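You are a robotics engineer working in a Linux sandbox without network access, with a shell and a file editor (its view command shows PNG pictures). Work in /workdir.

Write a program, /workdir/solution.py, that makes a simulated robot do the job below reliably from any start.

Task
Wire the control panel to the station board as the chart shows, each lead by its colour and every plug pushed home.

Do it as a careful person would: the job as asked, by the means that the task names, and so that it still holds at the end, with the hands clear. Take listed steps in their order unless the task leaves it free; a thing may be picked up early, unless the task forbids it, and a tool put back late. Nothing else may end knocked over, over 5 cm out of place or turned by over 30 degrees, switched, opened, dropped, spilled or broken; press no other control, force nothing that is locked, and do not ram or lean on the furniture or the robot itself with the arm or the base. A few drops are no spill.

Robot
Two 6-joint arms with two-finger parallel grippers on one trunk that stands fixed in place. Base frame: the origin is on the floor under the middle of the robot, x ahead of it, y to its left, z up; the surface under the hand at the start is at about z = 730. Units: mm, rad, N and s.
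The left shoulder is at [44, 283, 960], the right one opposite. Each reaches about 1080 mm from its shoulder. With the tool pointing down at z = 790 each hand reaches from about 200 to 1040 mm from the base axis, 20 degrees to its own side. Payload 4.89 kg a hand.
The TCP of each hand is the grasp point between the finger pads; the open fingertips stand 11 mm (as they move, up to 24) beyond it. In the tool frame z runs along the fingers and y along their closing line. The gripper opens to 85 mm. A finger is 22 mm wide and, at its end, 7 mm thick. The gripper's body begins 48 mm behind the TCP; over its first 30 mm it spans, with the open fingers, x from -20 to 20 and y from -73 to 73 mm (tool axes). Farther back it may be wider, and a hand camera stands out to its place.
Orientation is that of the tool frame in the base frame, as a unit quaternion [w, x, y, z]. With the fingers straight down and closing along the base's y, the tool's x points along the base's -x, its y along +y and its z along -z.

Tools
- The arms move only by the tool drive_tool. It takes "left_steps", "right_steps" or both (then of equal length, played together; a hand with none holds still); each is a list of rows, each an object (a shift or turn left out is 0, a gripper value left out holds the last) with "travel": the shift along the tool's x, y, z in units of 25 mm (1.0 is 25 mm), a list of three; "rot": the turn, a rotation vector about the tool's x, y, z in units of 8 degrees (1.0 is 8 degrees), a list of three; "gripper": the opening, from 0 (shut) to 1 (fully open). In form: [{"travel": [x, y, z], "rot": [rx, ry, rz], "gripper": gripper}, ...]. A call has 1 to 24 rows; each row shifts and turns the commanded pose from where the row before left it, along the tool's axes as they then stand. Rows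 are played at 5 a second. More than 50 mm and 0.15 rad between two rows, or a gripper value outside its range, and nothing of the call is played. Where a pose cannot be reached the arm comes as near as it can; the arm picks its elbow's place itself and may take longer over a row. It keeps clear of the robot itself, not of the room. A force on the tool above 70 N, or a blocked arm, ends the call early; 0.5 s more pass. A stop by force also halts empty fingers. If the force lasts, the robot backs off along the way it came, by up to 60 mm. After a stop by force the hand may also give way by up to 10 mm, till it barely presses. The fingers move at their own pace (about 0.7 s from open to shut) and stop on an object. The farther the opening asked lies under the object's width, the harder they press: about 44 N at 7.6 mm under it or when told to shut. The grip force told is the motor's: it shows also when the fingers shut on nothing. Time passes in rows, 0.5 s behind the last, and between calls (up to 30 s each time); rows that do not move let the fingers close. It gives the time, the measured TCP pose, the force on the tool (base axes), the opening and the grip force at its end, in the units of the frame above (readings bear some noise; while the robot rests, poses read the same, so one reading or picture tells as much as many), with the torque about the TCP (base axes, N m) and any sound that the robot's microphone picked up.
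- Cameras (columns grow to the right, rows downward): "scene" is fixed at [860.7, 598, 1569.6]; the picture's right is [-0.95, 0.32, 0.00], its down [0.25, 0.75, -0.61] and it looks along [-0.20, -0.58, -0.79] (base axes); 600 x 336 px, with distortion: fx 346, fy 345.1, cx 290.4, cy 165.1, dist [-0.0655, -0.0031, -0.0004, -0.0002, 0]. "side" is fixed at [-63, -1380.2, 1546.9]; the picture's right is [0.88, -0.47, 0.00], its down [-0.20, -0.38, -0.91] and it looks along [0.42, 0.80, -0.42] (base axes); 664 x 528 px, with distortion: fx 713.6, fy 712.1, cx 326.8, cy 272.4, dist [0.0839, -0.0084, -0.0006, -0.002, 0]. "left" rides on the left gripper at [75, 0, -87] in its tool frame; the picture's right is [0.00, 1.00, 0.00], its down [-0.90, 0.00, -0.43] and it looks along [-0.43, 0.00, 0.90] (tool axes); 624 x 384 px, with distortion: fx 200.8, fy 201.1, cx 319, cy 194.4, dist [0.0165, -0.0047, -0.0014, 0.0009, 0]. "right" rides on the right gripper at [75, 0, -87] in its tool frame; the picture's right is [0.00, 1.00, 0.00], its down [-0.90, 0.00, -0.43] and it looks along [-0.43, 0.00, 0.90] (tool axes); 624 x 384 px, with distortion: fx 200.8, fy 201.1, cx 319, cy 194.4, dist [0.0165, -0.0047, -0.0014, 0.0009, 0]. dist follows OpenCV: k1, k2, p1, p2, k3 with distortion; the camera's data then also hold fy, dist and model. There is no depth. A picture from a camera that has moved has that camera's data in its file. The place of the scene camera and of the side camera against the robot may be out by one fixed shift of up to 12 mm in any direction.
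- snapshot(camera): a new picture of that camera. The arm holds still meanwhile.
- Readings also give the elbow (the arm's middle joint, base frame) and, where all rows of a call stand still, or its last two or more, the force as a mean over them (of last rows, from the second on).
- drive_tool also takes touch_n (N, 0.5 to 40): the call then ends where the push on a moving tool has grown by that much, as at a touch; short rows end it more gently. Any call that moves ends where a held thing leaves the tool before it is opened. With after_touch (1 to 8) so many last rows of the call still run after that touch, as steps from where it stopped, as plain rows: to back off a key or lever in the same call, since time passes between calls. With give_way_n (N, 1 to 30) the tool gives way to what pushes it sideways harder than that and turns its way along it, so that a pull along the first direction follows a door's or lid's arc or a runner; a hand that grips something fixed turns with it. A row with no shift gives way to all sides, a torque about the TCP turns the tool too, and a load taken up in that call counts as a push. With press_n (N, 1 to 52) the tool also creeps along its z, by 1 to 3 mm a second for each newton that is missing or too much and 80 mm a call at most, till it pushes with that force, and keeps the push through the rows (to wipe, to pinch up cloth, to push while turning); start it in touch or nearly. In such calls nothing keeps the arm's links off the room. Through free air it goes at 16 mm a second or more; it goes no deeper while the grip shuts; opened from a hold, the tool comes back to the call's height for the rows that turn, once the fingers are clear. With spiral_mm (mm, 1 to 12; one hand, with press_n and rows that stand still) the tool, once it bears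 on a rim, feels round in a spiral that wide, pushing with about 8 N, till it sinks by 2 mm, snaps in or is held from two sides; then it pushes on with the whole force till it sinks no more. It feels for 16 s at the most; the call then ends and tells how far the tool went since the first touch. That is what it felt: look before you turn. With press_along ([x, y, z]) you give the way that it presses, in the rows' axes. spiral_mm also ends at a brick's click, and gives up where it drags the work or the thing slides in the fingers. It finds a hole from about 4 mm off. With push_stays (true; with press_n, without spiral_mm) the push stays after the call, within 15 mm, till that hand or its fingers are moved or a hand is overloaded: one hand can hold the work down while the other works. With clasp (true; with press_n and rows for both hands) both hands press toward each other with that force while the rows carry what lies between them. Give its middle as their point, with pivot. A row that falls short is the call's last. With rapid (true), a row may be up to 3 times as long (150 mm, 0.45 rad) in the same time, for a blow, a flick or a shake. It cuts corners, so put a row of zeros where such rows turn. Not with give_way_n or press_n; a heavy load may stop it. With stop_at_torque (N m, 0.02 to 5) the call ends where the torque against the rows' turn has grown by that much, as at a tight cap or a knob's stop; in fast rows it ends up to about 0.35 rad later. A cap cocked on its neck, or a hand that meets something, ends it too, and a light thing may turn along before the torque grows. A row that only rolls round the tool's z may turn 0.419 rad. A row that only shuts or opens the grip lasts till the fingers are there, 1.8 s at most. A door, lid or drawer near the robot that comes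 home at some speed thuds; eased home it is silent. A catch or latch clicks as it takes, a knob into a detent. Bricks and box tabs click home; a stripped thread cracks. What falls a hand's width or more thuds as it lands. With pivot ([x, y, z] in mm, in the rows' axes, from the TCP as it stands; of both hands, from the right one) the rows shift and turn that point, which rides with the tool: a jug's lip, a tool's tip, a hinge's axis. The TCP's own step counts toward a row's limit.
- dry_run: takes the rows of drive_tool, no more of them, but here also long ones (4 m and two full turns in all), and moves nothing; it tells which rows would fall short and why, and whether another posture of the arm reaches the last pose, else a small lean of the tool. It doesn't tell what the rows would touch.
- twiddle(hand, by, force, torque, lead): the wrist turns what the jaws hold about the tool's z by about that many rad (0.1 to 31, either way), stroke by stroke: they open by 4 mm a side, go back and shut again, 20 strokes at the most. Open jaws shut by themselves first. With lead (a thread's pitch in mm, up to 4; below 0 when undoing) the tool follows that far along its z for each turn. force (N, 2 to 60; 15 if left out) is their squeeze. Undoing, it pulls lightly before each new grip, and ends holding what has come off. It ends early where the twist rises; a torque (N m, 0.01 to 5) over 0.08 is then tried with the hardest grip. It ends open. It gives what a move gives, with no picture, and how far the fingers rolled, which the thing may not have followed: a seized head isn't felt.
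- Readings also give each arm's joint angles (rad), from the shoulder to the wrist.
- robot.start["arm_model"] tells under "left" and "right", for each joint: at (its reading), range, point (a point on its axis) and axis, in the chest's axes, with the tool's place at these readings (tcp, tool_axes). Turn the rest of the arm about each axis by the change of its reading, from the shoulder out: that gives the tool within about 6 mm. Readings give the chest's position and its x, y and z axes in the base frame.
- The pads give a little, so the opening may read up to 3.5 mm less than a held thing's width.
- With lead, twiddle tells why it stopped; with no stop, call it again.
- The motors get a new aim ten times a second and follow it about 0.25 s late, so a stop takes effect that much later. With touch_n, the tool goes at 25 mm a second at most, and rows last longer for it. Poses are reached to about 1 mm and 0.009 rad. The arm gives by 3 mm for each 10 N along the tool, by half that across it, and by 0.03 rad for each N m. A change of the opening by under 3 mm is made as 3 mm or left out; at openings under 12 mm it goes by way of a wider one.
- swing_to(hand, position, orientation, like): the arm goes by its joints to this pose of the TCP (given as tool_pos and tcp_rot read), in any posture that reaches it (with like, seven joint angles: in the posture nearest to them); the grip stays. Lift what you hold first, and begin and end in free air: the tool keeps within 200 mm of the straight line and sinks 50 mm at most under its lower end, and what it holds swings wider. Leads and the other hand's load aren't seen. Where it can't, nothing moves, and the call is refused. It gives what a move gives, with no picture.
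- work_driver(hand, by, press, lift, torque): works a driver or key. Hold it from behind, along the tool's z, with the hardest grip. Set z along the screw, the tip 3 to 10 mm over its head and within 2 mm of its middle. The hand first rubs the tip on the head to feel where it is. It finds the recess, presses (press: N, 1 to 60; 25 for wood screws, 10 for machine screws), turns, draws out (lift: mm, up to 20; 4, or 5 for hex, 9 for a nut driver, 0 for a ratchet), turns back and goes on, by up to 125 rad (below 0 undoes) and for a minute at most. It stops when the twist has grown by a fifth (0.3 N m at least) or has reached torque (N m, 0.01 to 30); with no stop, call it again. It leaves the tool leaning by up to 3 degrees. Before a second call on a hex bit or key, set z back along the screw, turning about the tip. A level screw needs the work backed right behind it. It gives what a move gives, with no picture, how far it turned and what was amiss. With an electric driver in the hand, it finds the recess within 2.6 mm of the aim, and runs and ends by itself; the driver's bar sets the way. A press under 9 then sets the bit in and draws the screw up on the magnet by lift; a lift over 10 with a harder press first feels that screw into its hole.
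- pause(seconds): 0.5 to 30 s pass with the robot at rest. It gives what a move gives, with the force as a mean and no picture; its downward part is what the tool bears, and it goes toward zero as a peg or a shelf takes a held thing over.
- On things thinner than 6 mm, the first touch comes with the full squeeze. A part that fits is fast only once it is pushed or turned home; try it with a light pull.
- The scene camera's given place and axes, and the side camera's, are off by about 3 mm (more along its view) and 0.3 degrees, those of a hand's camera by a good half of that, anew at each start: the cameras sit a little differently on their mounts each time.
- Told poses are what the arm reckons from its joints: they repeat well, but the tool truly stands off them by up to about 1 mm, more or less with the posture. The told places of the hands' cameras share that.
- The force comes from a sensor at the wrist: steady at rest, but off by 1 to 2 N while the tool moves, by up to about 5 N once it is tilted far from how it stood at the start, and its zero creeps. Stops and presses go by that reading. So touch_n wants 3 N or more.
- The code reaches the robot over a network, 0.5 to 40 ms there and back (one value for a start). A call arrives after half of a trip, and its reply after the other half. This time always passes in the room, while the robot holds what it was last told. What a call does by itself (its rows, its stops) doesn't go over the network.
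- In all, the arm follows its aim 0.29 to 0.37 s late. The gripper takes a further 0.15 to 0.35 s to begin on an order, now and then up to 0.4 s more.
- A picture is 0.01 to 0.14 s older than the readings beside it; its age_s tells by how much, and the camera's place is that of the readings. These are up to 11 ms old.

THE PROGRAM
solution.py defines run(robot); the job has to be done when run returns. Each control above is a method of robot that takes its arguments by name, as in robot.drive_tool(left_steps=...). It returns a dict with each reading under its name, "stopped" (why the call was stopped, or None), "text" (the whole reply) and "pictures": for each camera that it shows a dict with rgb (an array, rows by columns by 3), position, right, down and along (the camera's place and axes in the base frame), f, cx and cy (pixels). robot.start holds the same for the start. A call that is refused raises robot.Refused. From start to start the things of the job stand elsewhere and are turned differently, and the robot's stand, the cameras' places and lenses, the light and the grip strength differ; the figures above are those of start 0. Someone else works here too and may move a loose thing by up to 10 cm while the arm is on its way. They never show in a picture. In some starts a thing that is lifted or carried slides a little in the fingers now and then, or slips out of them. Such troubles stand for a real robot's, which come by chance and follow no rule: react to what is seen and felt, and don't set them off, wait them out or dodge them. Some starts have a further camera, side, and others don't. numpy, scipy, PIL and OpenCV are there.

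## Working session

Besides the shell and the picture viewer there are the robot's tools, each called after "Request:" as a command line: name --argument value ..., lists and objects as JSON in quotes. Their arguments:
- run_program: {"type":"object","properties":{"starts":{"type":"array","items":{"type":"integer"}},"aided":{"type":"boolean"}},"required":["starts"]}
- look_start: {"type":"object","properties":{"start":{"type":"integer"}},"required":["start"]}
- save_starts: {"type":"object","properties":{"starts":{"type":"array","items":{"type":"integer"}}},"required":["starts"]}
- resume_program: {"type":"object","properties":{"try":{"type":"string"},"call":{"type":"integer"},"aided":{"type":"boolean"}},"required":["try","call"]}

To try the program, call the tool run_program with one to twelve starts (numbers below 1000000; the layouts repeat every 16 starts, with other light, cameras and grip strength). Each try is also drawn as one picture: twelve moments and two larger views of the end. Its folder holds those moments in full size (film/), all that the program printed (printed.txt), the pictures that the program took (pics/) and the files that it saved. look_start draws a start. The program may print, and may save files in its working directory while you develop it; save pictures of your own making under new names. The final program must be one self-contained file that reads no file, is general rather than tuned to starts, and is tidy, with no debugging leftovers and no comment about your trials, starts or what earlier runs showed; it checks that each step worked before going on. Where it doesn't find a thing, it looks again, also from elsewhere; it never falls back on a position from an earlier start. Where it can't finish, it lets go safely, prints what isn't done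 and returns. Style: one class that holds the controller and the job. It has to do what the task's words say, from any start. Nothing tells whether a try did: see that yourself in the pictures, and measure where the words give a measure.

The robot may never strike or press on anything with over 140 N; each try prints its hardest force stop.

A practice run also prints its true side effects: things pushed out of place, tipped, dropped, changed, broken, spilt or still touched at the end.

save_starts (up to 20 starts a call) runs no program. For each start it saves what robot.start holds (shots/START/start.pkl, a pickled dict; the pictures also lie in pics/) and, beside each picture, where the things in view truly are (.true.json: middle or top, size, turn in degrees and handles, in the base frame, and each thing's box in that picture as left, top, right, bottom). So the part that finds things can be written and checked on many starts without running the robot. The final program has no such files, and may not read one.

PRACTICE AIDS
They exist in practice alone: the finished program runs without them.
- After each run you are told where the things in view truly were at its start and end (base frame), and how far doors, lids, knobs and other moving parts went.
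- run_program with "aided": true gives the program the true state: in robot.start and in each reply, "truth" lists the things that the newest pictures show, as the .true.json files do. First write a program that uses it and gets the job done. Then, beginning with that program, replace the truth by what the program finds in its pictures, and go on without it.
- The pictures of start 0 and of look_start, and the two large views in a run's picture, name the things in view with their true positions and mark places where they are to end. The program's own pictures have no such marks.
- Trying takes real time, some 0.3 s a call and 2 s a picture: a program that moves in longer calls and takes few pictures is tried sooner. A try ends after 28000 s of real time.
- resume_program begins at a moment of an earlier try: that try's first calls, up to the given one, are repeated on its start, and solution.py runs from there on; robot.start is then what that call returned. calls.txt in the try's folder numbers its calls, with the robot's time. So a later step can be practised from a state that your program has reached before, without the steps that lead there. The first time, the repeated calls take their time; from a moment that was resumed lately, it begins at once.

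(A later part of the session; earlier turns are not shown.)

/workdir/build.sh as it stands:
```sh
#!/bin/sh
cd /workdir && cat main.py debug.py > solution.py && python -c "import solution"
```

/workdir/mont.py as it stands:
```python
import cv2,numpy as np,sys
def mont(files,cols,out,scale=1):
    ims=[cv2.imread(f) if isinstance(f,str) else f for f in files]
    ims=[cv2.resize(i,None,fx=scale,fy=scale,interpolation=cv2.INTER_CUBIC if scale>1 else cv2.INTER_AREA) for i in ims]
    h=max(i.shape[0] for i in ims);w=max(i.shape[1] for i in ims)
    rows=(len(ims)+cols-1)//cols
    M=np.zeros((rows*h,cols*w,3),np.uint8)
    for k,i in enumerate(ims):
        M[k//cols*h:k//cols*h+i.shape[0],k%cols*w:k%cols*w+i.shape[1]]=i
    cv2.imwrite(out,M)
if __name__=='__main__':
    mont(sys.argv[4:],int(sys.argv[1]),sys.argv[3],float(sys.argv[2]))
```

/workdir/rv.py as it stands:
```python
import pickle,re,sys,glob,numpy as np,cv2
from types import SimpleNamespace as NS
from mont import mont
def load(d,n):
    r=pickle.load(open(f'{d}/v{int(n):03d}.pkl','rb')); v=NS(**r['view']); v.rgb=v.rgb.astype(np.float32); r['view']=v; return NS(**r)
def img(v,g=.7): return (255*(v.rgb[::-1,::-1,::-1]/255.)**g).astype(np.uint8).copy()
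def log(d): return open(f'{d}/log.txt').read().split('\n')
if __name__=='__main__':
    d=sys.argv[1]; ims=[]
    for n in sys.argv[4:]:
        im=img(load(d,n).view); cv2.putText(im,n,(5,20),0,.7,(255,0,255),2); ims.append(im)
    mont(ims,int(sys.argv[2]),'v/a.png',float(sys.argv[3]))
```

```bash
cd /workdir && sed -n 830,1230p main.py; cat debug.py; cat summ.py
```

```text
        scenes = [self.scan(hand, 1.5) for hand in HANDS]
        for place, hand in product(((70, 290, 200), (170, 70, 210)), HANDS):
            if len(self.loose_plugs(scenes)) == len(self.open_sockets()):
                break
            self.travel(hand, self.lookout(hand, *place))
            scenes.append(self.scan(hand, 1.5))
            self.retire(hand)
        return self.loose_plugs(scenes), scenes[:len(HANDS)]

    def urgency(self, plug, loose):
        """Lower for a plug that should go in sooner.

        One that lies close to a box comes first, while it can still be got at. Otherwise it should not lie under
        a cord, nor should its cord cover other plugs or push its far end off the table.
        """
        socket, box = plug.socket, plug.socket.box
        outward = box.left * HANDS[socket.hand]
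        cost = (max(socket.tries - 3, 0) + 1.2 * self.times_tried(plug.lead, plug.place) + 1.5 * covered(plug)
                - 3 * ramp(clearance(plug.place, self.boxes.values()), 42, 34)
                + 0.003 * ((plug.place - box.foot) @ (outward - box.normal)))
        for other in loose:
            if other.lead == plug.lead and other is not plug:
                squeeze = np.linalg.norm(plug.place - other.place) - np.linalg.norm(socket.place - other.place)
                cost += 1.5 * ramp(0.35 * squeeze - self.to_edge(other.place), -50, 30)
            elif other is not plug and other.socket.box is box:
                cost += (ramp((other.place - socket.place) @ outward, 45, 0)
                         * ramp((box.foot - other.place) @ box.normal, 260, 60) * 1.5)
        return cost

    def look_closely(self, hand, plug, lean):
        """Hover over a plug and find it again from there, or None."""
        for _ in range(3):
            above = np.r_[(plug.place + heading(plug.yaw) * 10)[:2], self.table_z[hand] + HOVER]
            if not self.travel(hand, self.within_turn(hand, make_pose(above, plug.yaw, 0.0, lean)), 30):
                return None
            found = [other for other in self.scan(hand, 0.8, reach=(-95, 45, 75)).plugs if other.lead == plug.lead]
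            if not found:
                return None
            earlier = plug
            plug = min(found, key=lambda other: np.linalg.norm(other.place - earlier.place) + 60 * other.misfit)
            if np.linalg.norm(plug.place - earlier.place) < 15 and abs(wrap(plug.yaw - earlier.yaw)) < 0.4:
                return plug
        return None

    # ------------------------------------------------------------ taking and laying down

    def plan_grip(self, hand, plug, lean):
        """The best way to take a lying plug clear of what is around it, or None."""
        blocks = self.fixtures() + self.obstacles(plug.scene, plug.place)
        yaw = self.within_turn(hand, make_pose(plug.place, plug.yaw, 0.0, lean))[3]
        options = []
        for roll, opening, gap, shift in product(np.radians([0, 6, -6, 12, -12]), (30, 25, 21), (2.0, 5.0), (-4, -9)):
            pose = make_pose(plug.place + heading(plug.yaw) * (shift + 10 * lean), yaw, roll, lean)
            axes = axes_of(pose)
            corner = FINGER_WIDTH / 2 * abs(axes[2, 0]) + (opening / 2 + 7) * abs(axes[2, 1])
            depth = (PLUG_WIDTH / 2 - gap - corner) / -axes[2, 2]
            pose = shifted(pose, axes[:, 2] * (depth - FINGERTIP))
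            rise = PLUG_WIDTH / 2 * (np.cos(roll) + abs(np.sin(roll)) - 1)
            room = clearance(pose[:3] + hand_outline(opening) @ axes.T, blocks)
            if depth + rise < -1 or room < 2 or not self.reaches(hand, pose):
                continue
            beside = ramp(cords_near(plug, shift, PLUG_LENGTH, opening / 2 + 3), 4, 20)
            cost = (abs(roll) * 4 + (30 - opening) * 0.08 + (-4 - shift) * 0.15 + 0.5 * max(3 - depth - rise, 0)
                    + 0.6 * max(5 - room, 0) + 6 * covered(plug, shift) + (gap < 4) * 2.5 * beside)
            options.append(SimpleNamespace(cost=cost, action=self.plug_in, pose=pose, opening=opening, beside=beside,
                                           held=axes.T @ (plug.place + UP * rise - pose[:3]) * [1, 0, 1]))
        return min(options, key=lambda grip: grip.cost, default=None)

    def come_down(self, hand, pose, opening, force=8.0):
        """Come straight down to a pose, or till the fingers meet something; gives how far above it they stay."""
        above = shifted(pose, UP * (self.table_z[hand] + HOVER - pose[2]))
        if self.travel(hand, above, opening):
            self.feel(hand, (pose - self.aim[hand])[:3], force)
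        return np.linalg.norm((self.measured(hand) - pose)[:3])

    def holds(self, hand):
        return self.state[hand + '_grip_force'] > 5 and self.width(hand) > 1.5

    def holds_plug(self, hand):
        return PLUG_WIDTH - 1.6 < self.width(hand) < PLUG_WIDTH * np.sqrt(2)

    def take(self, hand, grip):
        """Come down over a plug, grip it and lift it; tells whether the fingers hold it up, and nothing else.

        A grip that is too wide has caught a cord if one lies beside the plug; if not, the plug stands on an edge.
        A plug that is caught under something is drawn out from there.
        """
        if self.come_down(hand, grip.pose, grip.opening) > 4:
            return False
        self.set_opening(hand, 0)
        excess, away = self.width(hand) - PLUG_WIDTH, -self.boxes[hand].normal
        if not self.holds_plug(hand) or (grip.beside > 0.5 and excess > 0.65):
            return False
        grip.held += axes_of(grip.pose).T @ ((grip.pose - self.measured(hand))[:3] + UP * excess / 2) * [1, 0, 1]
        if self.feel(hand, UP * CARRY + away * 10, 12.0):
            self.move(hand, shifted(grip.pose, UP * 2), firm=True)
            self.feel(hand, away * min(DRAW, self.to_edge(grip.pose[:3]) / 2), 8.0)
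            return False
        return self.holds_plug(hand)

    def let_go(self, hand):
        """Lay down what the fingers hold, open them and rise."""
        if self.holds(hand):
            drop = self.aim[hand][2] - (self.table_z[hand] + FINGERTIP + 3)
            if drop > 3:
                self.feel(hand, -UP * drop, 6.0)
            self.set_opening(hand, self.width(hand) + 12)
        rise = self.table_z[hand] + HOVER - self.aim[hand][2]
        if rise > 5:
            self.move(hand, shifted(self.aim[hand], UP * rise))

    def retire(self, hand):
        self.let_go(hand)
        self.travel(hand, self.lookout(hand), FULL_OPENING)

    def way_across(self, start, end, box, height):
        """Poses from over one pose to over another, at a height, in a lane along the boxes' fronts.

        The hand turns on its way into that lane, so that the cord's slack bows away from the boxes, throws no
        loop and stays on the table.
        """
        start, end = [shifted(pose, UP * (height - pose[2])) for pose in (start, end)]
        backs = [(box.foot - pose[:3]) @ box.normal for pose in (start, end)]
        lane = [make_pose(pose[:3] + box.normal * (back - np.clip(back, *LANE)), *end[3:])
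                for pose, back in zip((start, end), backs)]
        return [start, *lane, end]

    # ------------------------------------------------------------ making room for the fingers

    def plan_slide(self, hand, plug):
        """Where to press on a lying plug with an edge of the shut fingertips, and where to slide it to; or None."""
        box, others = self.boxes[hand], self.obstacles(plug.scene, plug.place)
        top = plug.place + UP * PLUG_WIDTH / 2
        lean = self.lean_for(hand, top, box.yaw)
        poses = [tip_pose(top + box.left * left - box.normal * back, box.yaw, HANDS[hand] * EDGE_ROLL, lean)
                 for left, back in product((0, 6, -6), (0, 2, 4, 6, 9, 12))]
        outline = hand_outline(0) @ axes_of(poses[0]).T
        start = next((pose for pose in poses if clearance(pose[:3] + outline, self.fixtures() + others) > 3.5), None)
        if start is None or covered(plug) > 0.5:
            return None
        cords = other_cords(plug.scene, plug.lead)

        def worth(shift):
            way = np.outer((0.25, 0.5, 0.75, 1.0), shift)
            if clearance(start[:3] + way[:, None] + outline, self.fixtures()) < 3:
                return -np.inf
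            apart = 2 * clearance(plug.place + way[1:], others) if others else np.inf
            free = cdist(plug.place + way, cords).min(initial=20)
            return min(self.room(plug.place + shift), apart) + 0.6 * free - 0.1 * np.linalg.norm(shift)

        shift = max((way * length for way in COMPASS for length in (25, 40, 60)), key=worth)
        return SimpleNamespace(cost=1.6, action=self.slide, pose=start, shift=shift) if worth(shift) > 0 else None

    def slide(self, socket, plan):
        hand = socket.hand
        if 2 < self.come_down(hand, shifted(plan.pose, -UP * 6), 0, 4.0) < 10:
            self.move(hand, shifted(self.aim[hand], plan.shift), step=3.0, firm=True, press_n=6.0)
            self.aim[hand][:3] = self.measured(hand)[:3]

    def find_pinches(self, lead, scenes, points, end):
        """Where a cord can be pinched, from its end on: the hand, its pose and the length of cord up to there."""
        blocks = self.fixtures() + [plug_block(plug.place, plug.yaw) for scene in scenes for plug in scene.plugs]
        others, lengths = np.vstack([other_cords(scene, lead) for scene in scenes]), along_cord(points, end)
        for k in np.argsort(lengths)[::4]:
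            course = lengths[k] > 35 and cord_course(points, points[k])
            if not course:
                continue
            spot, way = course
            if self.times_tried(lead, spot) or np.any(np.linalg.norm(others - spot, axis=1) < 18):
                continue
            hand = 'left' if self.half_of(spot) == HANDS['left'] else 'right'
            for yaw in (way, way + np.pi):
                pose = self.within_turn(hand, make_pose(spot + UP * (FINGERTIP - CORD_WIDTH / 2), yaw))
                if self.reaches(hand, pose) and clearance(pose[:3] + hand_outline(24) @ axes_of(pose).T, blocks) > 5:
                    yield hand, pose, lengths[k]

    def plan_draw(self, socket, scenes, end=None):
        """Where to pinch a cord, and where to take it so that its loose end comes into the open; or None.

        Without a place for that end, the last that shows of the cord is taken for it.
        """
        mate = next(other for other in self.sockets if other.lead == socket.lead and other is not socket)
        halves = [(side, cord_points(scene, socket.lead)) for side, scene in zip(HANDS.values(), scenes)]
        points = np.vstack([points[self.half_of(points) == side] for side, points in halves])
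        if len(points) < 20:
            return None
        if end is None:
            end = points[np.argmax(along_cord(points, mate.place))]
        for hand, pose, length in self.find_pinches(socket.lead, scenes, points, end):
            def worth(way):
                goal = end + way * (length + DRAW)
                slack = (CORD_LENGTH - 60 - length - np.linalg.norm(goal - mate.place)) * mate.home
                return (self.room(end + way * DRAW) + 2 * min(self.room(goal) - 35, slack, 0)
                        - 0.1 * np.linalg.norm(goal - pose[:3]))

            goal = end + max(COMPASS, key=worth) * (length + DRAW)
            if self.room(goal) > 20:
                return SimpleNamespace(cost=1.8 + length / 100, action=self.draw, hand=hand, pose=pose,
                                       shift=(goal - pose[:3]) * [1, 1, 0])
        return None

    def draw(self, socket, plan):
        hand = plan.hand
        self.tried.append((socket.lead, plan.pose[:3]))
        if hand != socket.hand:
            self.retire(socket.hand)
        if 1 < self.come_down(hand, shifted(plan.pose, -UP * 4), 24, 4.0) < 7:
            self.set_opening(hand, 0)
            if self.holds(hand) and self.width(hand) < 1.6 * CORD_WIDTH and not self.feel(hand, UP * 20, 8.0):
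                self.feel(hand, plan.shift, 5.0)
        self.retire(hand)

    # ------------------------------------------------------------ plugging in

    def socket_lean(self, socket):
        return self.lean_for(socket.hand, socket.place - socket.box.normal * PLUG_LENGTH / 2, socket.box.yaw)

    def socket_pose(self, socket, lean, held):
        """The pose in which a plug, held with its middle at held in the tool's axes, is home."""
        box = socket.box
        pose = make_pose(socket.place - box.normal * PLUG_LENGTH / 2, box.yaw, 0.0, lean)
        return shifted(pose, (np.median(box.offsets, 0) if box.offsets else 0) - axes_of(pose) @ held)

    def plug_in(self, socket, grip):
        """Take a plug, carry it to its socket and push it in; if its cord snags or its pin misses, carry it back."""
        hand, box = socket.hand, socket.box
        if not self.take(hand, grip):
            return
        home = self.socket_pose(socket, grip.pose[5], grip.held)
        ready = shifted(home, -box.normal * (PIN + STANDOFF))
        height, pull = ready[2] + 20, min(12.0 + 4 * socket.tries, 30.0)
        if self.move(hand, *self.way_across(self.aim[hand], ready, box, height), ready, step=25.0, touch_n=pull):
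            since, resting = len(self.sounds), self.force(hand)
            if self.find_hole(hand, box, resting, since):
                socket.home = self.push_home(hand, box, resting, since, GRIP_HOLDS)
                if socket.home:
                    known = np.median(box.offsets, 0) if box.offsets else 0
                    box.offsets.append(known + (self.measured(hand) - home)[:3])
                if socket.home or self.sticks(hand, box):
                    socket.doubtful = not socket.home
                    self.set_opening(hand, self.width(hand) + 12)
                    return
            self.move(hand, shifted(self.aim[hand], box.normal * ((ready - self.aim[hand])[:3] @ box.normal)), step=4.0)
            socket.doubtful = not self.holds_plug(hand)
        if self.holds(hand):
            spot = make_pose(grip.pose[:3], grip.pose[3], 0.0, grip.pose[5])
            back = self.way_across(self.aim[hand], spot, box, height)
            self.move(hand, *back[:3 if self.room(spot[:3]) < 30 else 4], step=25.0, touch_n=30.0)

    def find_hole(self, hand, box, resting, since):
        """Touch the box with the pin, and poke around that spot till the pin sinks in deeper than elsewhere.

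        A touch that comes much too soon tells that the plug is badly held.
        """
        start = self.aim[hand]
        for _ in range(3):
            if not self.holds_plug(hand):
                return False
            self.feel(hand, box.normal * (STANDOFF + PIN), 4.0, step=0.7)
            contact = self.aim[hand]
            if not self.move(hand, shifted(contact, box.normal * POKE), step=2.0, firm=True):
                return False
            if (resting - self.force(hand)) @ box.normal > 4 or self.heard('snap', since):
                break
        if (contact - start)[:3] @ box.normal < STANDOFF - 8:
            return False
        spots = [POKE_PITCH * (box.left * column * 0.87 + UP * (row + column % 2 / 2))
                 for column, row in product(range(-3, 4), range(-4, 4)) if column or row]
        spots.sort(key=lambda spot: np.hypot(spot @ box.left * (1.7 if box.offsets else 1.05), spot[2]))
        pokes, face = [], 0.4
        for _ in range(POKES):
            reached = (self.measured(hand) - contact)[:3]
            depth = reached @ box.normal
            face = min(face, depth)
            if self.heard('snap', since) or depth > face + 1.2:
                return True
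            pokes = sorted(pokes + [(depth, reached - box.normal * depth)], key=lambda poke: poke[0])
            spot = pokes.pop()[1] if pokes[-1][0] > face + 1.2 else spots.pop(0)
            clear = [shifted(self.aim[hand], -box.normal * (POKE + 4)), shifted(contact, spot - box.normal * 4)]
            if not (self.move(hand, *clear, step=10.0) and self.holds_plug(hand)
                    and self.move(hand, shifted(contact, spot + box.normal * POKE), step=2.5, firm=True)):
                break
        return False

    def push_home(self, hand, box, resting, since, most):
        """Push straight on, step by step, till the plug has snapped in and goes no farther; then ease off."""
        advance = np.inf
        for _ in range(10):
            before, push = self.measured(hand), (resting - self.force(hand)) @ box.normal
            if push > most or (self.heard('snap', since) and push > SEATING_FORCE and advance < 0.8):
                break
            yielded = (before - self.aim[hand])[:3]
            sideways = yielded - box.normal * (yielded @ box.normal)
            if not self.move(hand, shifted(self.aim[hand], box.normal * 2.5 + sideways * 0.7), step=1.5, firm=True):
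                break
            advance = (self.measured(hand) - before)[:3] @ box.normal
        self.move(hand, make_pose(self.measured(hand)[:3], *self.aim[hand][3:]), firm=True)
        return self.heard('snap', since)

    def sticks(self, hand, box):
        """Whether the pin of the held plug is in a hole, which then resists a small move to either side."""
        middle, forces = self.aim[hand], []
        for side in (2.5, -2.5, 0.0):
            self.move(hand, shifted(middle, box.left * side), firm=True)
            forces.append(self.force(hand) @ box.left)
        return forces[1] - forces[0] > 9

    def press_from_behind(self, socket):
        """Settle a doubt: straddle the plug's tail and push on its shoulders; an empty socket gives no resistance."""
        hand, box = socket.hand, socket.box
        home = shifted(self.socket_pose(socket, self.socket_lean(socket), [0, 0, FINGERTIP - 5]),
                       -box.normal * (PLUG_LENGTH + FINGER_WIDTH) / 2)
        socket.doubtful = False
        if self.come_down(hand, shifted(home, -box.normal * (PIN + 4)), 26) < 4:
            self.set_opening(hand, 9)
            since, resting = len(self.sounds), self.force(hand)
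            socket.home = self.feel(hand, box.normal * (PIN + 9), 5.0, step=1.5) and (
                self.push_home(hand, box, resting, since, MOST_FORCE)
                or abs((self.measured(hand) - home)[:3] @ box.normal) < 3)
            self.move(hand, shifted(self.aim[hand], -box.normal * 4))
            self.set_opening(hand, 26)
        self.retire(hand)

    def inspect(self, hand):
        """Look at the plugs in a hand's box; those that don't show in their lead's colour are in doubt."""
        box = self.boxes[hand]
        self.travel(hand, self.facing(box, 10, 40 * HANDS[hand], 170, 20), FULL_OPENING)
        points = grid(np.mean(box.places, 0), box.normal, box.left, np.arange(-80.0, -14), np.arange(-150.0, 150))
        maps, _ = lead_maps(self.look(hand), points, True, self.hues, 1.0)
        for socket in self.sockets:
            if socket.box is box and socket.home:
                body = np.linalg.norm(points - socket.place + box.normal * (PLUG_LENGTH - 5), axis=-1) < 6
                socket.doubtful |= np.percentile(maps[socket.lead][body], 75) < 0.3
        self.retire(hand)

    # ------------------------------------------------------------ the whole job

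    def choose_plan(self, sighted, scenes):
        """Look closely at a plug and choose between taking, sliding and drawing it; what failed before goes last."""
        socket, hand = sighted.socket, sighted.socket.hand
        lean, failed = self.socket_lean(socket), self.times_tried(sighted.lead, sighted.place)
        self.tried.append((sighted.lead, sighted.place))
        plug = self.look_closely(hand, sighted, lean)
        if plug is None:
            return self.plan_draw(socket, scenes, sighted.place) if failed else None
        grip = self.plan_grip(hand, plug, lean)
        if grip:
            grip.cost -= 0.3 * socket.tries
        plans = [grip, self.plan_slide(hand, plug), self.plan_draw(socket, scenes, plug.place)]
        plans = sorted(filter(None, plans), key=lambda plan: plan.cost)
        return plans[failed % len(plans)] if plans else None

    def settle_doubts(self):
        for socket in self.sockets:
            if socket.doubtful:
                self.press_from_behind(socket)

    def wire(self):
        """Work on the open sockets till each has its plug or has had all its tries."""
        while any(socket.tries < TRIES for socket in self.open_sockets()):
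            loose, scenes = self.search()
            plug = min((plug for plug in loose if plug.socket.tries < TRIES),
                       key=lambda plug: self.urgency(plug, loose), default=None)
            socket = plug.socket if plug else min(self.open_sockets(), key=lambda socket: socket.tries)
            plan = self.choose_plan(plug, scenes) if plug else self.plan_draw(socket, scenes)
            if plan:
                plan.action(socket, plan)
            socket.tries += 1
            self.retire(socket.hand)
            self.settle_doubts()
            if not self.open_sockets():
                for hand in HANDS:
                    self.inspect(hand)
                self.settle_doubts()

    def describe(self, socket):
        hue = self.hues[socket.lead]
        colour = 'black' if hue is None else COLOUR_NAMES[min(COLOUR_NAMES, key=lambda known: hue_gap(known, hue))]
        return f'the {colour} lead is not home in the {socket.box.name}'

    def run(self):
        try:
            self.survey()
            self.wire()
        except Exception as reason:
            print('Stopped:', reason)
            for hand in HANDS:
                self.let_go(hand)
        if not self.sockets:
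            print('Not done: no lead is plugged in')
        for socket in self.open_sockets():
            print('Not done:', self.describe(socket))


def run(robot):
    Wiring(robot).run()


# ======================= DEBUG (development only)
import pickle as _pk
_Base = Wiring
def _r(x, n=1): return np.round(np.asarray(x, float), n).tolist()
def _nm(self, lead):
    h = self.hues[lead]
    return 'black' if h is None else COLOUR_NAMES[min(COLOUR_NAMES, key=lambda k: hue_gap(k, h))]
class Wiring(_Base):
    n = 0; calls = 0; stat = ''; peak = 0; since = 0
    def log(self, *a):
        with open('log.txt', 'a') as f: print('%6.1f c%d' % (self.state['time_s'], self.calls), *a, file=f)
    def drive(self, hand, rows, **o):
        ok = super().drive(hand, rows, **o)
        self.calls += (len(rows) + 23) // 24
        extra = [l for l in self.state['text'].split('\n') if not l.startswith(('left_', 'right_', 'chest', 'time', 'stops so far', 'left joints', 'right joints'))]
        p = self.measured(hand)
        if not self.heard('snap', self.since): self.peak = max(self.peak, -self.force(hand)[0])
        if o.get('touch_n', 0) >= 12 and not ok: self.stat += ' SNAG%d' % o['touch_n']
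        if 'left the tool' in self.state['text']: self.stat += ' SLIP'
        if 'passed its limit' in self.state['text']: self.log('NOTE', 'FORCESTOP')
        self.log('  ', hand[0], len(rows), list(o), _r(p[:3]), _r(np.degrees(p[3:]), 0), 'F', self.state[hand + '_force'], 'w', self.width(hand), extra or '')
        return ok
    def look(self, hand):
        v = super().look(hand); self.calls += 1; self.n += 1
        d = dict(vars(v)); d['rgb'] = v.rgb.astype(np.uint8)
        _pk.dump(dict(view=d, hand=hand, aim=self.aim[hand], meas=self.measured(hand), table_z=dict(self.table_z), boxes=self.boxes, edges=self.edges, hues=self.hues, sockets=self.sockets, column=self.column), open('v%03d.pkl' % self.n, 'wb'))
        self.log('look', self.n, hand)
        return v
    def survey(self):
        super().survey()
        self.log('SURVEY table', self.table_z, self.edges, _r([h or -1 for h in self.hues]))
        for b in self.boxes.values(): self.log(b.name, _r(b.foot), _r(np.degrees(b.yaw), 2), b.width, _r(b.places[0]), _r(b.places[-1]))
        self.log([(_nm(self, s.lead), s.box.name, _r(s.place[1], 0)) for s in self.sockets])
    def feel_front(self, hand):
        x = self.boxes[hand].foot[0]; super().feel_front(hand); self.log('FRONT', _r(x), _r(self.boxes[hand].foot[0]))
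    def sticks(self, hand, box):
        r = super().sticks(hand, box); self.stat += ' sticks' if r else ' loose'; return r
    def show(self, l):
        self.log('LOOSE %d/%d' % (len(l), len(self.open_sockets())), ' '.join('%s%s(%d,%d,%d,%.2f)' % (_nm(self, p.lead)[:3], p.socket.hand[0].upper(), *p.place[:2], np.degrees(p.yaw), p.misfit) for p in l))
    def plan_grip(self, hand, plug, lean):
        g = super().plan_grip(hand, plug, lean)
        self.log('GRIP', _r(plug.place), _r(np.degrees(plug.yaw)), _r(plug.misfit, 2), g and (_r(g.cost, 2), _r(g.pose[:3]), _r(np.degrees(g.pose[3:])), g.opening, _r(g.held)))
        self.stat += ' nogrip' if g is None else ' c%.1f' % g.cost
        return g
    def push_home(self, hand, box, resting, since, most):
        self.peak = -self.force(hand)[0]; self.since = since; r = super().push_home(hand, box, resting, since, most)
        self.log('PUSH', r); self.stat += ' f%d%s' % (self.peak, '' if r else 'X')
        return r
    def take(self, hand, grip):
        r = super().take(hand, grip)
        if not r: self.stat += ' takeX(w%.0f)' % self.width(hand)
        return r
    def slide(self, socket, plan):
        super().slide(socket, plan); self.stat += ' slide(%d,%d)' % tuple(plan.shift[:2]); self.done(socket)
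    def draw(self, socket, plan):
        self.log('DRAW', _r(plan.pose), _r(plan.shift)); super().draw(socket, plan)
        self.stat += ' draw'; self.done(socket)
    def plan_draw(self, socket, scene, end=None):
        r = super().plan_draw(socket, scene, end)
        if end is None: self.stat = ' blind'; r or self.done(socket)
        return r
    def plug_in(self, socket, grip):
        super().plug_in(socket, grip); self.done(socket)
    def done(self, s):
        self.log('RESULT', _nm(self, s.lead), s.box.name, s.home, self.stat, _r(s.box.offsets[-1]) if s.home else '')
    def choose_plan(self, plug, scene):
        s = plug.socket; self.log('WIRE', _nm(self, plug.lead), s.box.name); self.stat = ''
        r = super().choose_plan(plug, scene)
        if not r: self.stat += ' noplan'; self.done(s)
        return r
    def press_from_behind(self, socket):
        self.stat = ''; super().press_from_behind(socket)
        self.log('NOTE', 'press', _nm(self, socket.lead), socket.box.name, socket.home, self.stat)
    def search(self):
        n = self.n; r = super().search(); self.show(r[0])
        if self.n > n + 2: self.log('NOTE', 'search', self.n - n, '%d/%d' % (len(r[0]), len(self.open_sockets())))
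        return r
    def wire(self):
        try: super().wire()
        except Exception:
            import traceback; traceback.print_exc(file=__import__('sys').stdout); raise
    def run(self):
        super().run()
        print('home', sum(s.home for s in self.sockets), 'tries', sum(s.tries for s in self.sockets), 't', self.state['time_s'], 'sounds', [s[7:] for s in self.sounds if s != 'heard: snap'])
    def find_hole(self, hand, box, resting, since):
        if self.trouble == 'drop' and self.rng.random() < 0.3:
            self.set_opening(hand, 30); self.set_opening(hand, 0); self.stat += ' DROP'
        c = self.calls; r = super().find_hole(hand, box, resting, since)
        self.log('HOLE', r, 'pokes', (self.calls - c) // 2); self.stat += ' p%d%s' % ((self.calls - c) // 2, '' if r else 'X')
        return r
    trouble = None; rng = np.random.default_rng()
import sys,re
from rv import log
for d in sys.argv[1:]:
    o=[]
    for l in log(d):
        m=re.match(r'\s*([\d.]+) c\d+ RESULT (\w+) (\w+) (\w+) *([^\[]*)(\[.*)?',l)
        if m: o.append('%s%s%s %s'%('' if m[4]=='True' else '@%d!'%float(m[1]),m[2][:3],m[3][0].upper(),m[5].strip().replace('c0.0 ','').replace('p1 ','')))
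        m=re.match(r'\s*([\d.]+) c\d+ NOTE (.*)',l)
        if m: o.append('@%d<%s>'%(float(m[1]),m[2]))
    print(d.split('start')[1],'|'.join(o))
```

```bash
cd /workdir && ./build.sh && python -c "import ast;ast.parse(open('solution.py').read())"
```

```text
(no output)
```

Request:
run_program --starts '[128,135,137,138,139,141]'

```text
start 128: the program ran to its end; ended at 546 s after 269 calls; force stops 0; side effects: none; picture: runs/024_start128/film.png
truly, at the start (base frame, mm): red lead middle [698.0, 93.0, 733.0]; red plug middle [653.0, 388.0, 737.0], turned -60.0 degrees; red plug middle [728.0, -202.0, 737.0], turned -24.0 degrees; black lead middle [518.0, -40.0, 733.0]; black plug middle [500.0, 261.0, 737.0], turned -33.0 degrees; black plug middle [533.0, -341.0, 737.0], turned -124.0 degrees; blue lead middle [702.0, 12.0, 733.0]; blue plug middle [693.0, 310.0, 737.0], turned -85.0 degrees; blue plug middle [714.0, -287.0, 737.0], turned -78.0 degrees; green lead middle [629.0, -73.0, 733.0]; green plug middle [670.0, 224.0, 737.0], turned -33.0 degrees; green plug middle [602.0, -372.0, 737.0], turned -88.0 degrees; yellow lead middle [657.0, 16.0, 733.0]; yellow plug middle [622.0, 311.0, 737.0], turned -27.0 degrees; yellow plug middle [651.0, -285.0, 737.0], turned 169.0 degrees
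truly, at the end (base frame, mm): red lead middle [620.0, 88.0, 741.0]; red plug middle [742.0, 294.0, 760.0], turned 3.0 degrees; red plug middle [742.0, -70.0, 760.0], turned 106.0 degrees; black lead middle [599.0, 97.0, 743.0]; black plug middle [742.0, 247.0, 760.0], turned -10.0 degrees; black plug middle [742.0, -15.0, 760.0], turned -6.0 degrees; blue lead middle [623.0, 28.0, 741.0]; blue plug middle [742.0, 201.0, 760.0], turned 3.0 degrees; blue plug middle [742.0, -180.0, 760.0], turned -120.0 degrees; green lead middle [619.0, -51.0, 741.0]; green plug middle [742.0, 153.0, 759.0], turned -4.0 degrees; green plug middle [742.0, -235.0, 760.0], turned 117.0 degrees; yellow lead middle [600.0, 28.0, 741.0]; yellow plug middle [742.0, 106.0, 760.0], turned 8.0 degrees; yellow plug middle [742.0, -125.0, 760.0], turned -137.0 degrees
home 10 tries 12 t 546.3 sounds []

start 135: the program ran to its end; ended at 526 s after 250 calls; force stops 0; side effects: none; picture: runs/024_start135/film.png
truly, at the start (base frame, mm): red lead middle [610.0, 223.0, 733.0]; red plug middle [596.0, 524.0, 737.0], turned -58.0 degrees; red plug middle [622.0, -78.0, 737.0], turned -53.0 degrees; black lead middle [498.0, 161.0, 733.0]; black plug middle [500.0, 462.0, 737.0], turned -36.0 degrees; black plug middle [493.0, -140.0, 737.0], turned -128.0 degrees; blue lead middle [685.0, 184.0, 734.0]; blue plug middle [706.0, 484.0, 737.0], turned 143.0 degrees; blue plug middle [683.0, -113.0, 737.0], turned -160.0 degrees; green lead middle [555.0, 135.0, 733.0]; green plug middle [554.0, 436.0, 737.0], turned -36.0 degrees; green plug middle [554.0, -166.0, 737.0], turned -127.0 degrees; yellow lead middle [695.0, 125.0, 733.0]; yellow plug middle [660.0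, 422.0, 737.0], turned -132.0 degrees; yellow plug middle [736.0, -172.0, 737.0], turned -146.0 degrees
truly, at the end (base frame, mm): red lead middle [623.0, 235.0, 740.0]; red plug middle [742.0, 444.0, 760.0], turned 19.0 degrees; red plug middle [742.0, 80.0, 760.0], turned 127.0 degrees; black lead middle [599.0, 243.0, 741.0]; black plug middle [742.0, 397.0, 760.0], turned 12.0 degrees; black plug middle [742.0, 135.0, 760.0], turned 173.0 degrees; blue lead middle [625.0, 166.0, 740.0]; blue plug middle [742.0, 350.0, 760.0], turned 70.0 degrees; blue plug middle [742.0, -30.0, 760.0], turned 144.0 degrees; green lead middle [618.0, 118.0, 741.0]; green plug middle [742.0, 303.0, 760.0], turned -24.0 degrees; green plug middle [742.0, -85.0, 760.0], turned -124.0 degrees; yellow lead middle [606.0, 155.0, 744.0]; yellow plug middle [742.0, 256.0, 760.0], turned -7.0 degrees; yellow plug middle [742.0, 25.0, 760.0], turned 96.0 degrees
home 10 tries 11 t 526.0 sounds []

start 137: the program ran to its end; ended at 577 s after 279 calls; force stops 0; side effects: none; picture: runs/024_start137/film.png
truly, at the start (base frame, mm): red lead middle [664.0, 89.0, 733.0]; red plug middle [664.0, 390.0, 737.0], turned -61.0 degrees; red plug middle [662.0, -212.0, 737.0], turned -56.0 degrees; black lead middle [554.0, 23.0, 733.0]; black plug middle [550.0, 325.0, 737.0], turned -35.0 degrees; black plug middle [556.0, -278.0, 737.0], turned -127.0 degrees; blue lead middle [735.0, 51.0, 734.0]; blue plug middle [728.0, 350.0, 737.0], turned -160.0 degrees; blue plug middle [750.0, -248.0, 737.0], turned -149.0 degrees; green lead middle [622.0, 178.0, 733.0]; green plug middle [651.0, 478.0, 737.0], turned -42.0 degrees; green plug middle [591.0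, -121.0, 737.0], turned -133.0 degrees; yellow lead middle [752.0, 193.0, 733.0]; yellow plug middle [741.0, 493.0, 737.0], turned -177.0 degrees; yellow plug middle [794.0, -103.0, 737.0], turned -155.0 degrees
truly, at the end (base frame, mm): red lead middle [665.0, 195.0, 740.0]; red plug middle [792.0, 394.0, 760.0], turned -14.0 degrees; red plug middle [792.0, 30.0, 760.0], turned 172.0 degrees; black lead middle [667.0, 169.0, 742.0]; black plug middle [792.0, 347.0, 760.0], turned -29.0 degrees; black plug middle [792.0, 85.0, 760.0], turned -119.0 degrees; blue lead middle [672.0, 111.0, 741.0]; blue plug middle [792.0, 300.0, 760.0], turned 26.0 degrees; blue plug middle [792.0, -80.0, 760.0], turned 168.0 degrees; green lead middle [667.0, 69.0, 742.0]; green plug middle [792.0, 253.0, 760.0], turned 103.0 degrees; green plug middle [792.0, -135.0, 760.0], turned -153.0 degrees; yellow lead middle [693.0, 148.0, 743.0]; yellow plug middle [792.0, 206.0, 760.0], turned 4.0 degrees; yellow plug middle [792.0, -25.0, 760.0], turned -170.0 degrees
home 10 tries 12 t 577.1 sounds []

start 138: the program ran to its end; ended at 516 s after 245 calls; force stops 0; side effects: none; picture: runs/024_start138/film.png
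truly, at the start (base frame, mm): red lead middle [667.0, 55.0, 733.0]; red plug middle [668.0, 356.0, 737.0], turned -61.0 degrees; red plug middle [664.0, -247.0, 737.0], turned -56.0 degrees; black lead middle [548.0, 70.0, 733.0]; black plug middle [541.0, 371.0, 737.0], turned -35.0 degrees; black plug middle [552.0, -231.0, 737.0], turned -126.0 degrees; blue lead middle [684.0, -16.0, 733.0]; blue plug middle [680.0, 285.0, 737.0], turned -131.0 degrees; blue plug middle [685.0, -317.0, 737.0], turned -91.0 degrees; green lead middle [711.0, 124.0, 733.0]; green plug middle [706.0, 426.0, 737.0], turned -35.0 degrees; green plug middle [714.0, -177.0, 737.0], turned -127.0 degrees; yellow lead middle [740.0, -20.0, 733.0]; yellow plug middle [762.0, 281.0, 737.0], turned -41.0 degrees; yellow plug middle [716.0, -320.0, 737.0], turned -117.0 degrees
truly, at the end (base frame, mm): red lead middle [690.0, 119.0, 740.0]; red plug middle [792.0, 344.0, 760.0], turned 6.0 degrees; red plug middle [792.0, -20.0, 760.0], turned -173.0 degrees; black lead middle [645.0, 164.0, 741.0]; black plug middle [792.0, 297.0, 760.0], turned -20.0 degrees; black plug middle [792.0, 35.0, 760.0], turned -119.0 degrees; blue lead middle [692.0, 29.0, 739.0]; blue plug middle [792.0, 250.0, 760.0], turned -25.0 degrees; blue plug middle [792.0, -130.0, 760.0], turned -169.0 degrees; green lead middle [675.0, 19.0, 741.0]; green plug middle [792.0, 203.0, 760.0], turned 20.0 degrees; green plug middle [792.0, -185.0, 760.0], turned 155.0 degrees; yellow lead middle [686.0, -1.0, 741.0]; yellow plug middle [792.0, 156.0, 760.0], turned 74.0 degrees; yellow plug middle [792.0, -75.0, 760.0], turned -94.0 degrees
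home 10 tries 10 t 515.7 sounds []

start 139: the program ran to its end; ended at 701 s after 396 calls; force stops 0; side effects: none; picture: runs/024_start139/film.png
truly, at the start (base frame, mm): red lead middle [643.0, -14.0, 737.0]; red plug middle [739.0, 268.0, 737.0], turned 159.0 degrees; red plug middle [609.0, -311.0, 737.0], turned -5.0 degrees; black lead middle [562.0, 142.0, 733.0]; black plug middle [609.0, 440.0, 737.0], turned -45.0 degrees; black plug middle [512.0, -155.0, 737.0], turned -136.0 degrees; blue lead middle [706.0, 119.0, 733.0]; blue plug middle [690.0, 420.0, 737.0], turned 152.0 degrees; blue plug middle [729.0, -180.0, 737.0], turned 159.0 degrees; green lead middle [655.0, 166.0, 733.0]; green plug middle [643.0, 466.0, 737.0], turned -42.0 degrees; green plug middle [668.0, -134.0, 737.0], turned -112.0 degrees; yellow lead middle [629.0, 59.0, 733.0]; yellow plug middle [675.0, 356.0, 737.0], turned -106.0 degrees; yellow plug middle [599.0, -241.0, 737.0], turned -5.0 degrees
truly, at the end (base frame, mm): red lead middle [618.0, 144.0, 742.0]; red plug middle [742.0, 344.0, 760.0], turned 90.0 degrees; red plug middle [742.0, -20.0, 760.0], turned 90.0 degrees; black lead middle [596.0, 175.0, 743.0]; black plug middle [742.0, 297.0, 760.0], turned 105.0 degrees; black plug middle [742.0, 35.0, 760.0], turned 150.0 degrees; blue lead middle [627.0, 77.0, 741.0]; blue plug middle [742.0, 250.0, 760.0], turned 10.0 degrees; blue plug middle [741.0, -129.0, 759.0], turned -151.0 degrees; green lead middle [623.0, 150.0, 740.0]; green plug middle [742.0, 204.0, 760.0], turned 104.0 degrees; green plug middle [671.0, -88.0, 738.0], turned -48.0 degrees; yellow lead middle [596.0, 65.0, 741.0]; yellow plug middle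 [742.0, 156.0, 760.0], turned 77.0 degrees; yellow plug middle [742.0, -75.0, 759.0], turned 167.0 degrees
Not done: the green lead is not home in the board
home 9 tries 22 t 701.5 sounds []

start 141: the program ran to its end; ended at 536 s after 267 calls; force stops 0; side effects: none; picture: runs/024_start141/film.png
truly, at the start (base frame, mm): red lead middle [694.0, 214.0, 733.0]; red plug middle [704.0, 516.0, 737.0], turned -52.0 degrees; red plug middle [682.0, -87.0, 737.0], turned -64.0 degrees; black lead middle [594.0, 179.0, 733.0]; black plug middle [621.0, 479.0, 737.0], turned -41.0 degrees; black plug middle [566.0, -121.0, 737.0], turned 157.0 degrees; blue lead middle [757.0, 113.0, 733.0]; blue plug middle [753.0, 414.0, 737.0], turned -131.0 degrees; blue plug middle [758.0, -189.0, 737.0], turned -91.0 degrees; green lead middle [629.0, 30.0, 733.0]; green plug middle [590.0, 328.0, 737.0], turned -82.0 degrees; green plug middle [658.0, -267.0, 737.0], turned -73.0 degrees; yellow lead middle [656.0, 58.0, 733.0]; yellow plug middle [689.0, 357.0, 737.0], turned -20.0 degrees; yellow plug middle [598.0, -237.0, 737.0], turned 165.0 degrees
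truly, at the end (base frame, mm): red lead middle [665.0, 203.0, 740.0]; red plug middle [792.0, 394.0, 760.0], turned -35.0 degrees; red plug middle [792.0, 30.0, 760.0], turned -145.0 degrees; black lead middle [644.0, 211.0, 743.0]; black plug middle [792.0, 347.0, 760.0], turned 14.0 degrees; black plug middle [792.0, 85.0, 760.0], turned -101.0 degrees; blue lead middle [669.0, 120.0, 741.0]; blue plug middle [792.0, 300.0, 760.0], turned -4.0 degrees; blue plug middle [792.0, -80.0, 760.0], turned 161.0 degrees; green lead middle [666.0, 54.0, 744.0]; green plug middle [792.0, 253.0, 760.0], turned -5.0 degrees; green plug middle [792.0, -135.0, 760.0], turned -134.0 degrees; yellow lead middle [659.0, 57.0, 743.0]; yellow plug middle [792.0, 206.0, 760.0], turned 13.0 degrees; yellow plug middle [792.0, -25.0, 760.0], turned -148.0 degrees
home 10 tries 13 t 536.4 sounds []
```

```bash
cd /workdir; python summ.py runs/024_*; cat rv.py top.py seg.py
```

```text
128 @86!redB nogrip slide(-57,-15)|greP c0.5 p3 f15|bluP p3 f16|@197!yelB c2.0 slide(-12,21)|yelB c0.7 f19|yelP f10|bluB c0.5 f21|redB f7|redP f20|blaP f16|blaB f11|greB f12
135 @89!yelB nogrip slide(-57,15)|yelP f11|bluB c0.5 f15|yelB c1.0 f10|bluP f21|greP f15|redP f8|redB c0.5 f17|greB f9|blaP f10|blaB f20
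137 @88!yelB nogrip slide(-51,-30)|bluP c0.5 f9|yelB c0.5 f18|yelP f14|bluB p4 f12|redP c0.4 f9|redB p8 f15|blaP f19|@433!greB c2.2 slide(25,0)|greB f16|greP c0.5 f13|blaB f9
138 greB c0.5 f17|greP f15|yelP c1.5 f15|bluP c0.5 f15|redP f14|redB c0.5 f9|yelB f12|bluB p2 f11|blaP f14|blaB f10
139 @86!redP nogrip slide(-51,-30)|@104!bluB nogrip slide(-38,10)|yelP c0.5 f10|redP c0.5 f16|bluP f9|@248!redB nogrip slide(21,12)|redB f15|yelB f20|greP c0.5 f20|bluB c0.4 f10|@424<search 3 3/3>|blaP f11|@469<search 3 2/2>|blaB f14|@517<search 3 1/1>|@538!greB c0.5 SNAG12|@559!greB c0.6 slide(-40,0)|@589!greB c0.5 draw|@604<search 6 0/1>|@604!greB blind|@619<search 6 0/1>|@619!greB blind|@635<search 6 0/1>|@635!greB blind|@653<search 6 0/1>|@653!greB blind|@668<search 6 0/1>|@668!greB blind|@683<search 6 0/1>|@683!greB blind|@699<search 6 0/1>|@699!greB blind
141 @73!blaB noplan|yelP c0.5 f22|bluP c0.2 f17|greP f14|redP f11|redB f20|@302!bluB c0.4 SNAG12 SLIP takeX(w0)|@319!bluB c1.8 slide(-34,19)|bluB f15|yelB f19|greB f12|blaP f17|blaB f9
import pickle,re,sys,glob,numpy as np,cv2
from types import SimpleNamespace as NS
from mont import mont
def load(d,n):
    r=pickle.load(open(f'{d}/v{int(n):03d}.pkl','rb')); v=NS(**r['view']); v.rgb=v.rgb.astype(np.float32); r['view']=v; return NS(**r)
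def img(v,g=.7): return (255*(v.rgb[::-1,::-1,::-1]/255.)**g).astype(np.uint8).copy()
def log(d): return open(f'{d}/log.txt').read().split('\n')
if __name__=='__main__':
    d=sys.argv[1]; ims=[]
    for n in sys.argv[4:]:
        im=img(load(d,n).view); cv2.putText(im,n,(5,20),0,.7,(255,0,255),2); ims.append(im)
    mont(ims,int(sys.argv[2]),'v/a.png',float(sys.argv[3]))
import sys,numpy as np,cv2
from rv import load
from mont import mont
import main as M
# top.py DIR cols  n:x:y[:half] ...
d=sys.argv[1]; ims=[]
for a in sys.argv[3:]:
    n,x,y,*h=map(int,a.split(':')); h=h[0] if h else 110; v=load(d,n).view
    pts=M.grid((x,y,737),[1,0,0],[0,1,0],np.linspace(h*.75,-h*.75,300),np.linspace(h,-h,400))
    col,seen=M.sample(v,pts); im=(255*(col[...,::-1]/255)**.7).astype(np.uint8).copy(); cv2.putText(im,str(n),(5,20),0,.7,(255,0,255),2); ims.append(im)
mont(ims,int(sys.argv[2]),'v/a.png',1)
import sys,re
from rv import log
d=sys.argv[1]
for rng in sys.argv[2:]:
    a,b=map(float,rng.split('-'))
    for l in log(d):
        if l and a<=float(l[:7])<=b:
            l=re.sub(r"; the commanded pose is now the measured one|stopped in row | \((left|right) hand\)|np.float64",'',l).replace(', ',',').replace('-0.0','0').replace('.0,',',').replace('.0]',']')
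            print(' '.join(l.split())[:230])
    print()
```

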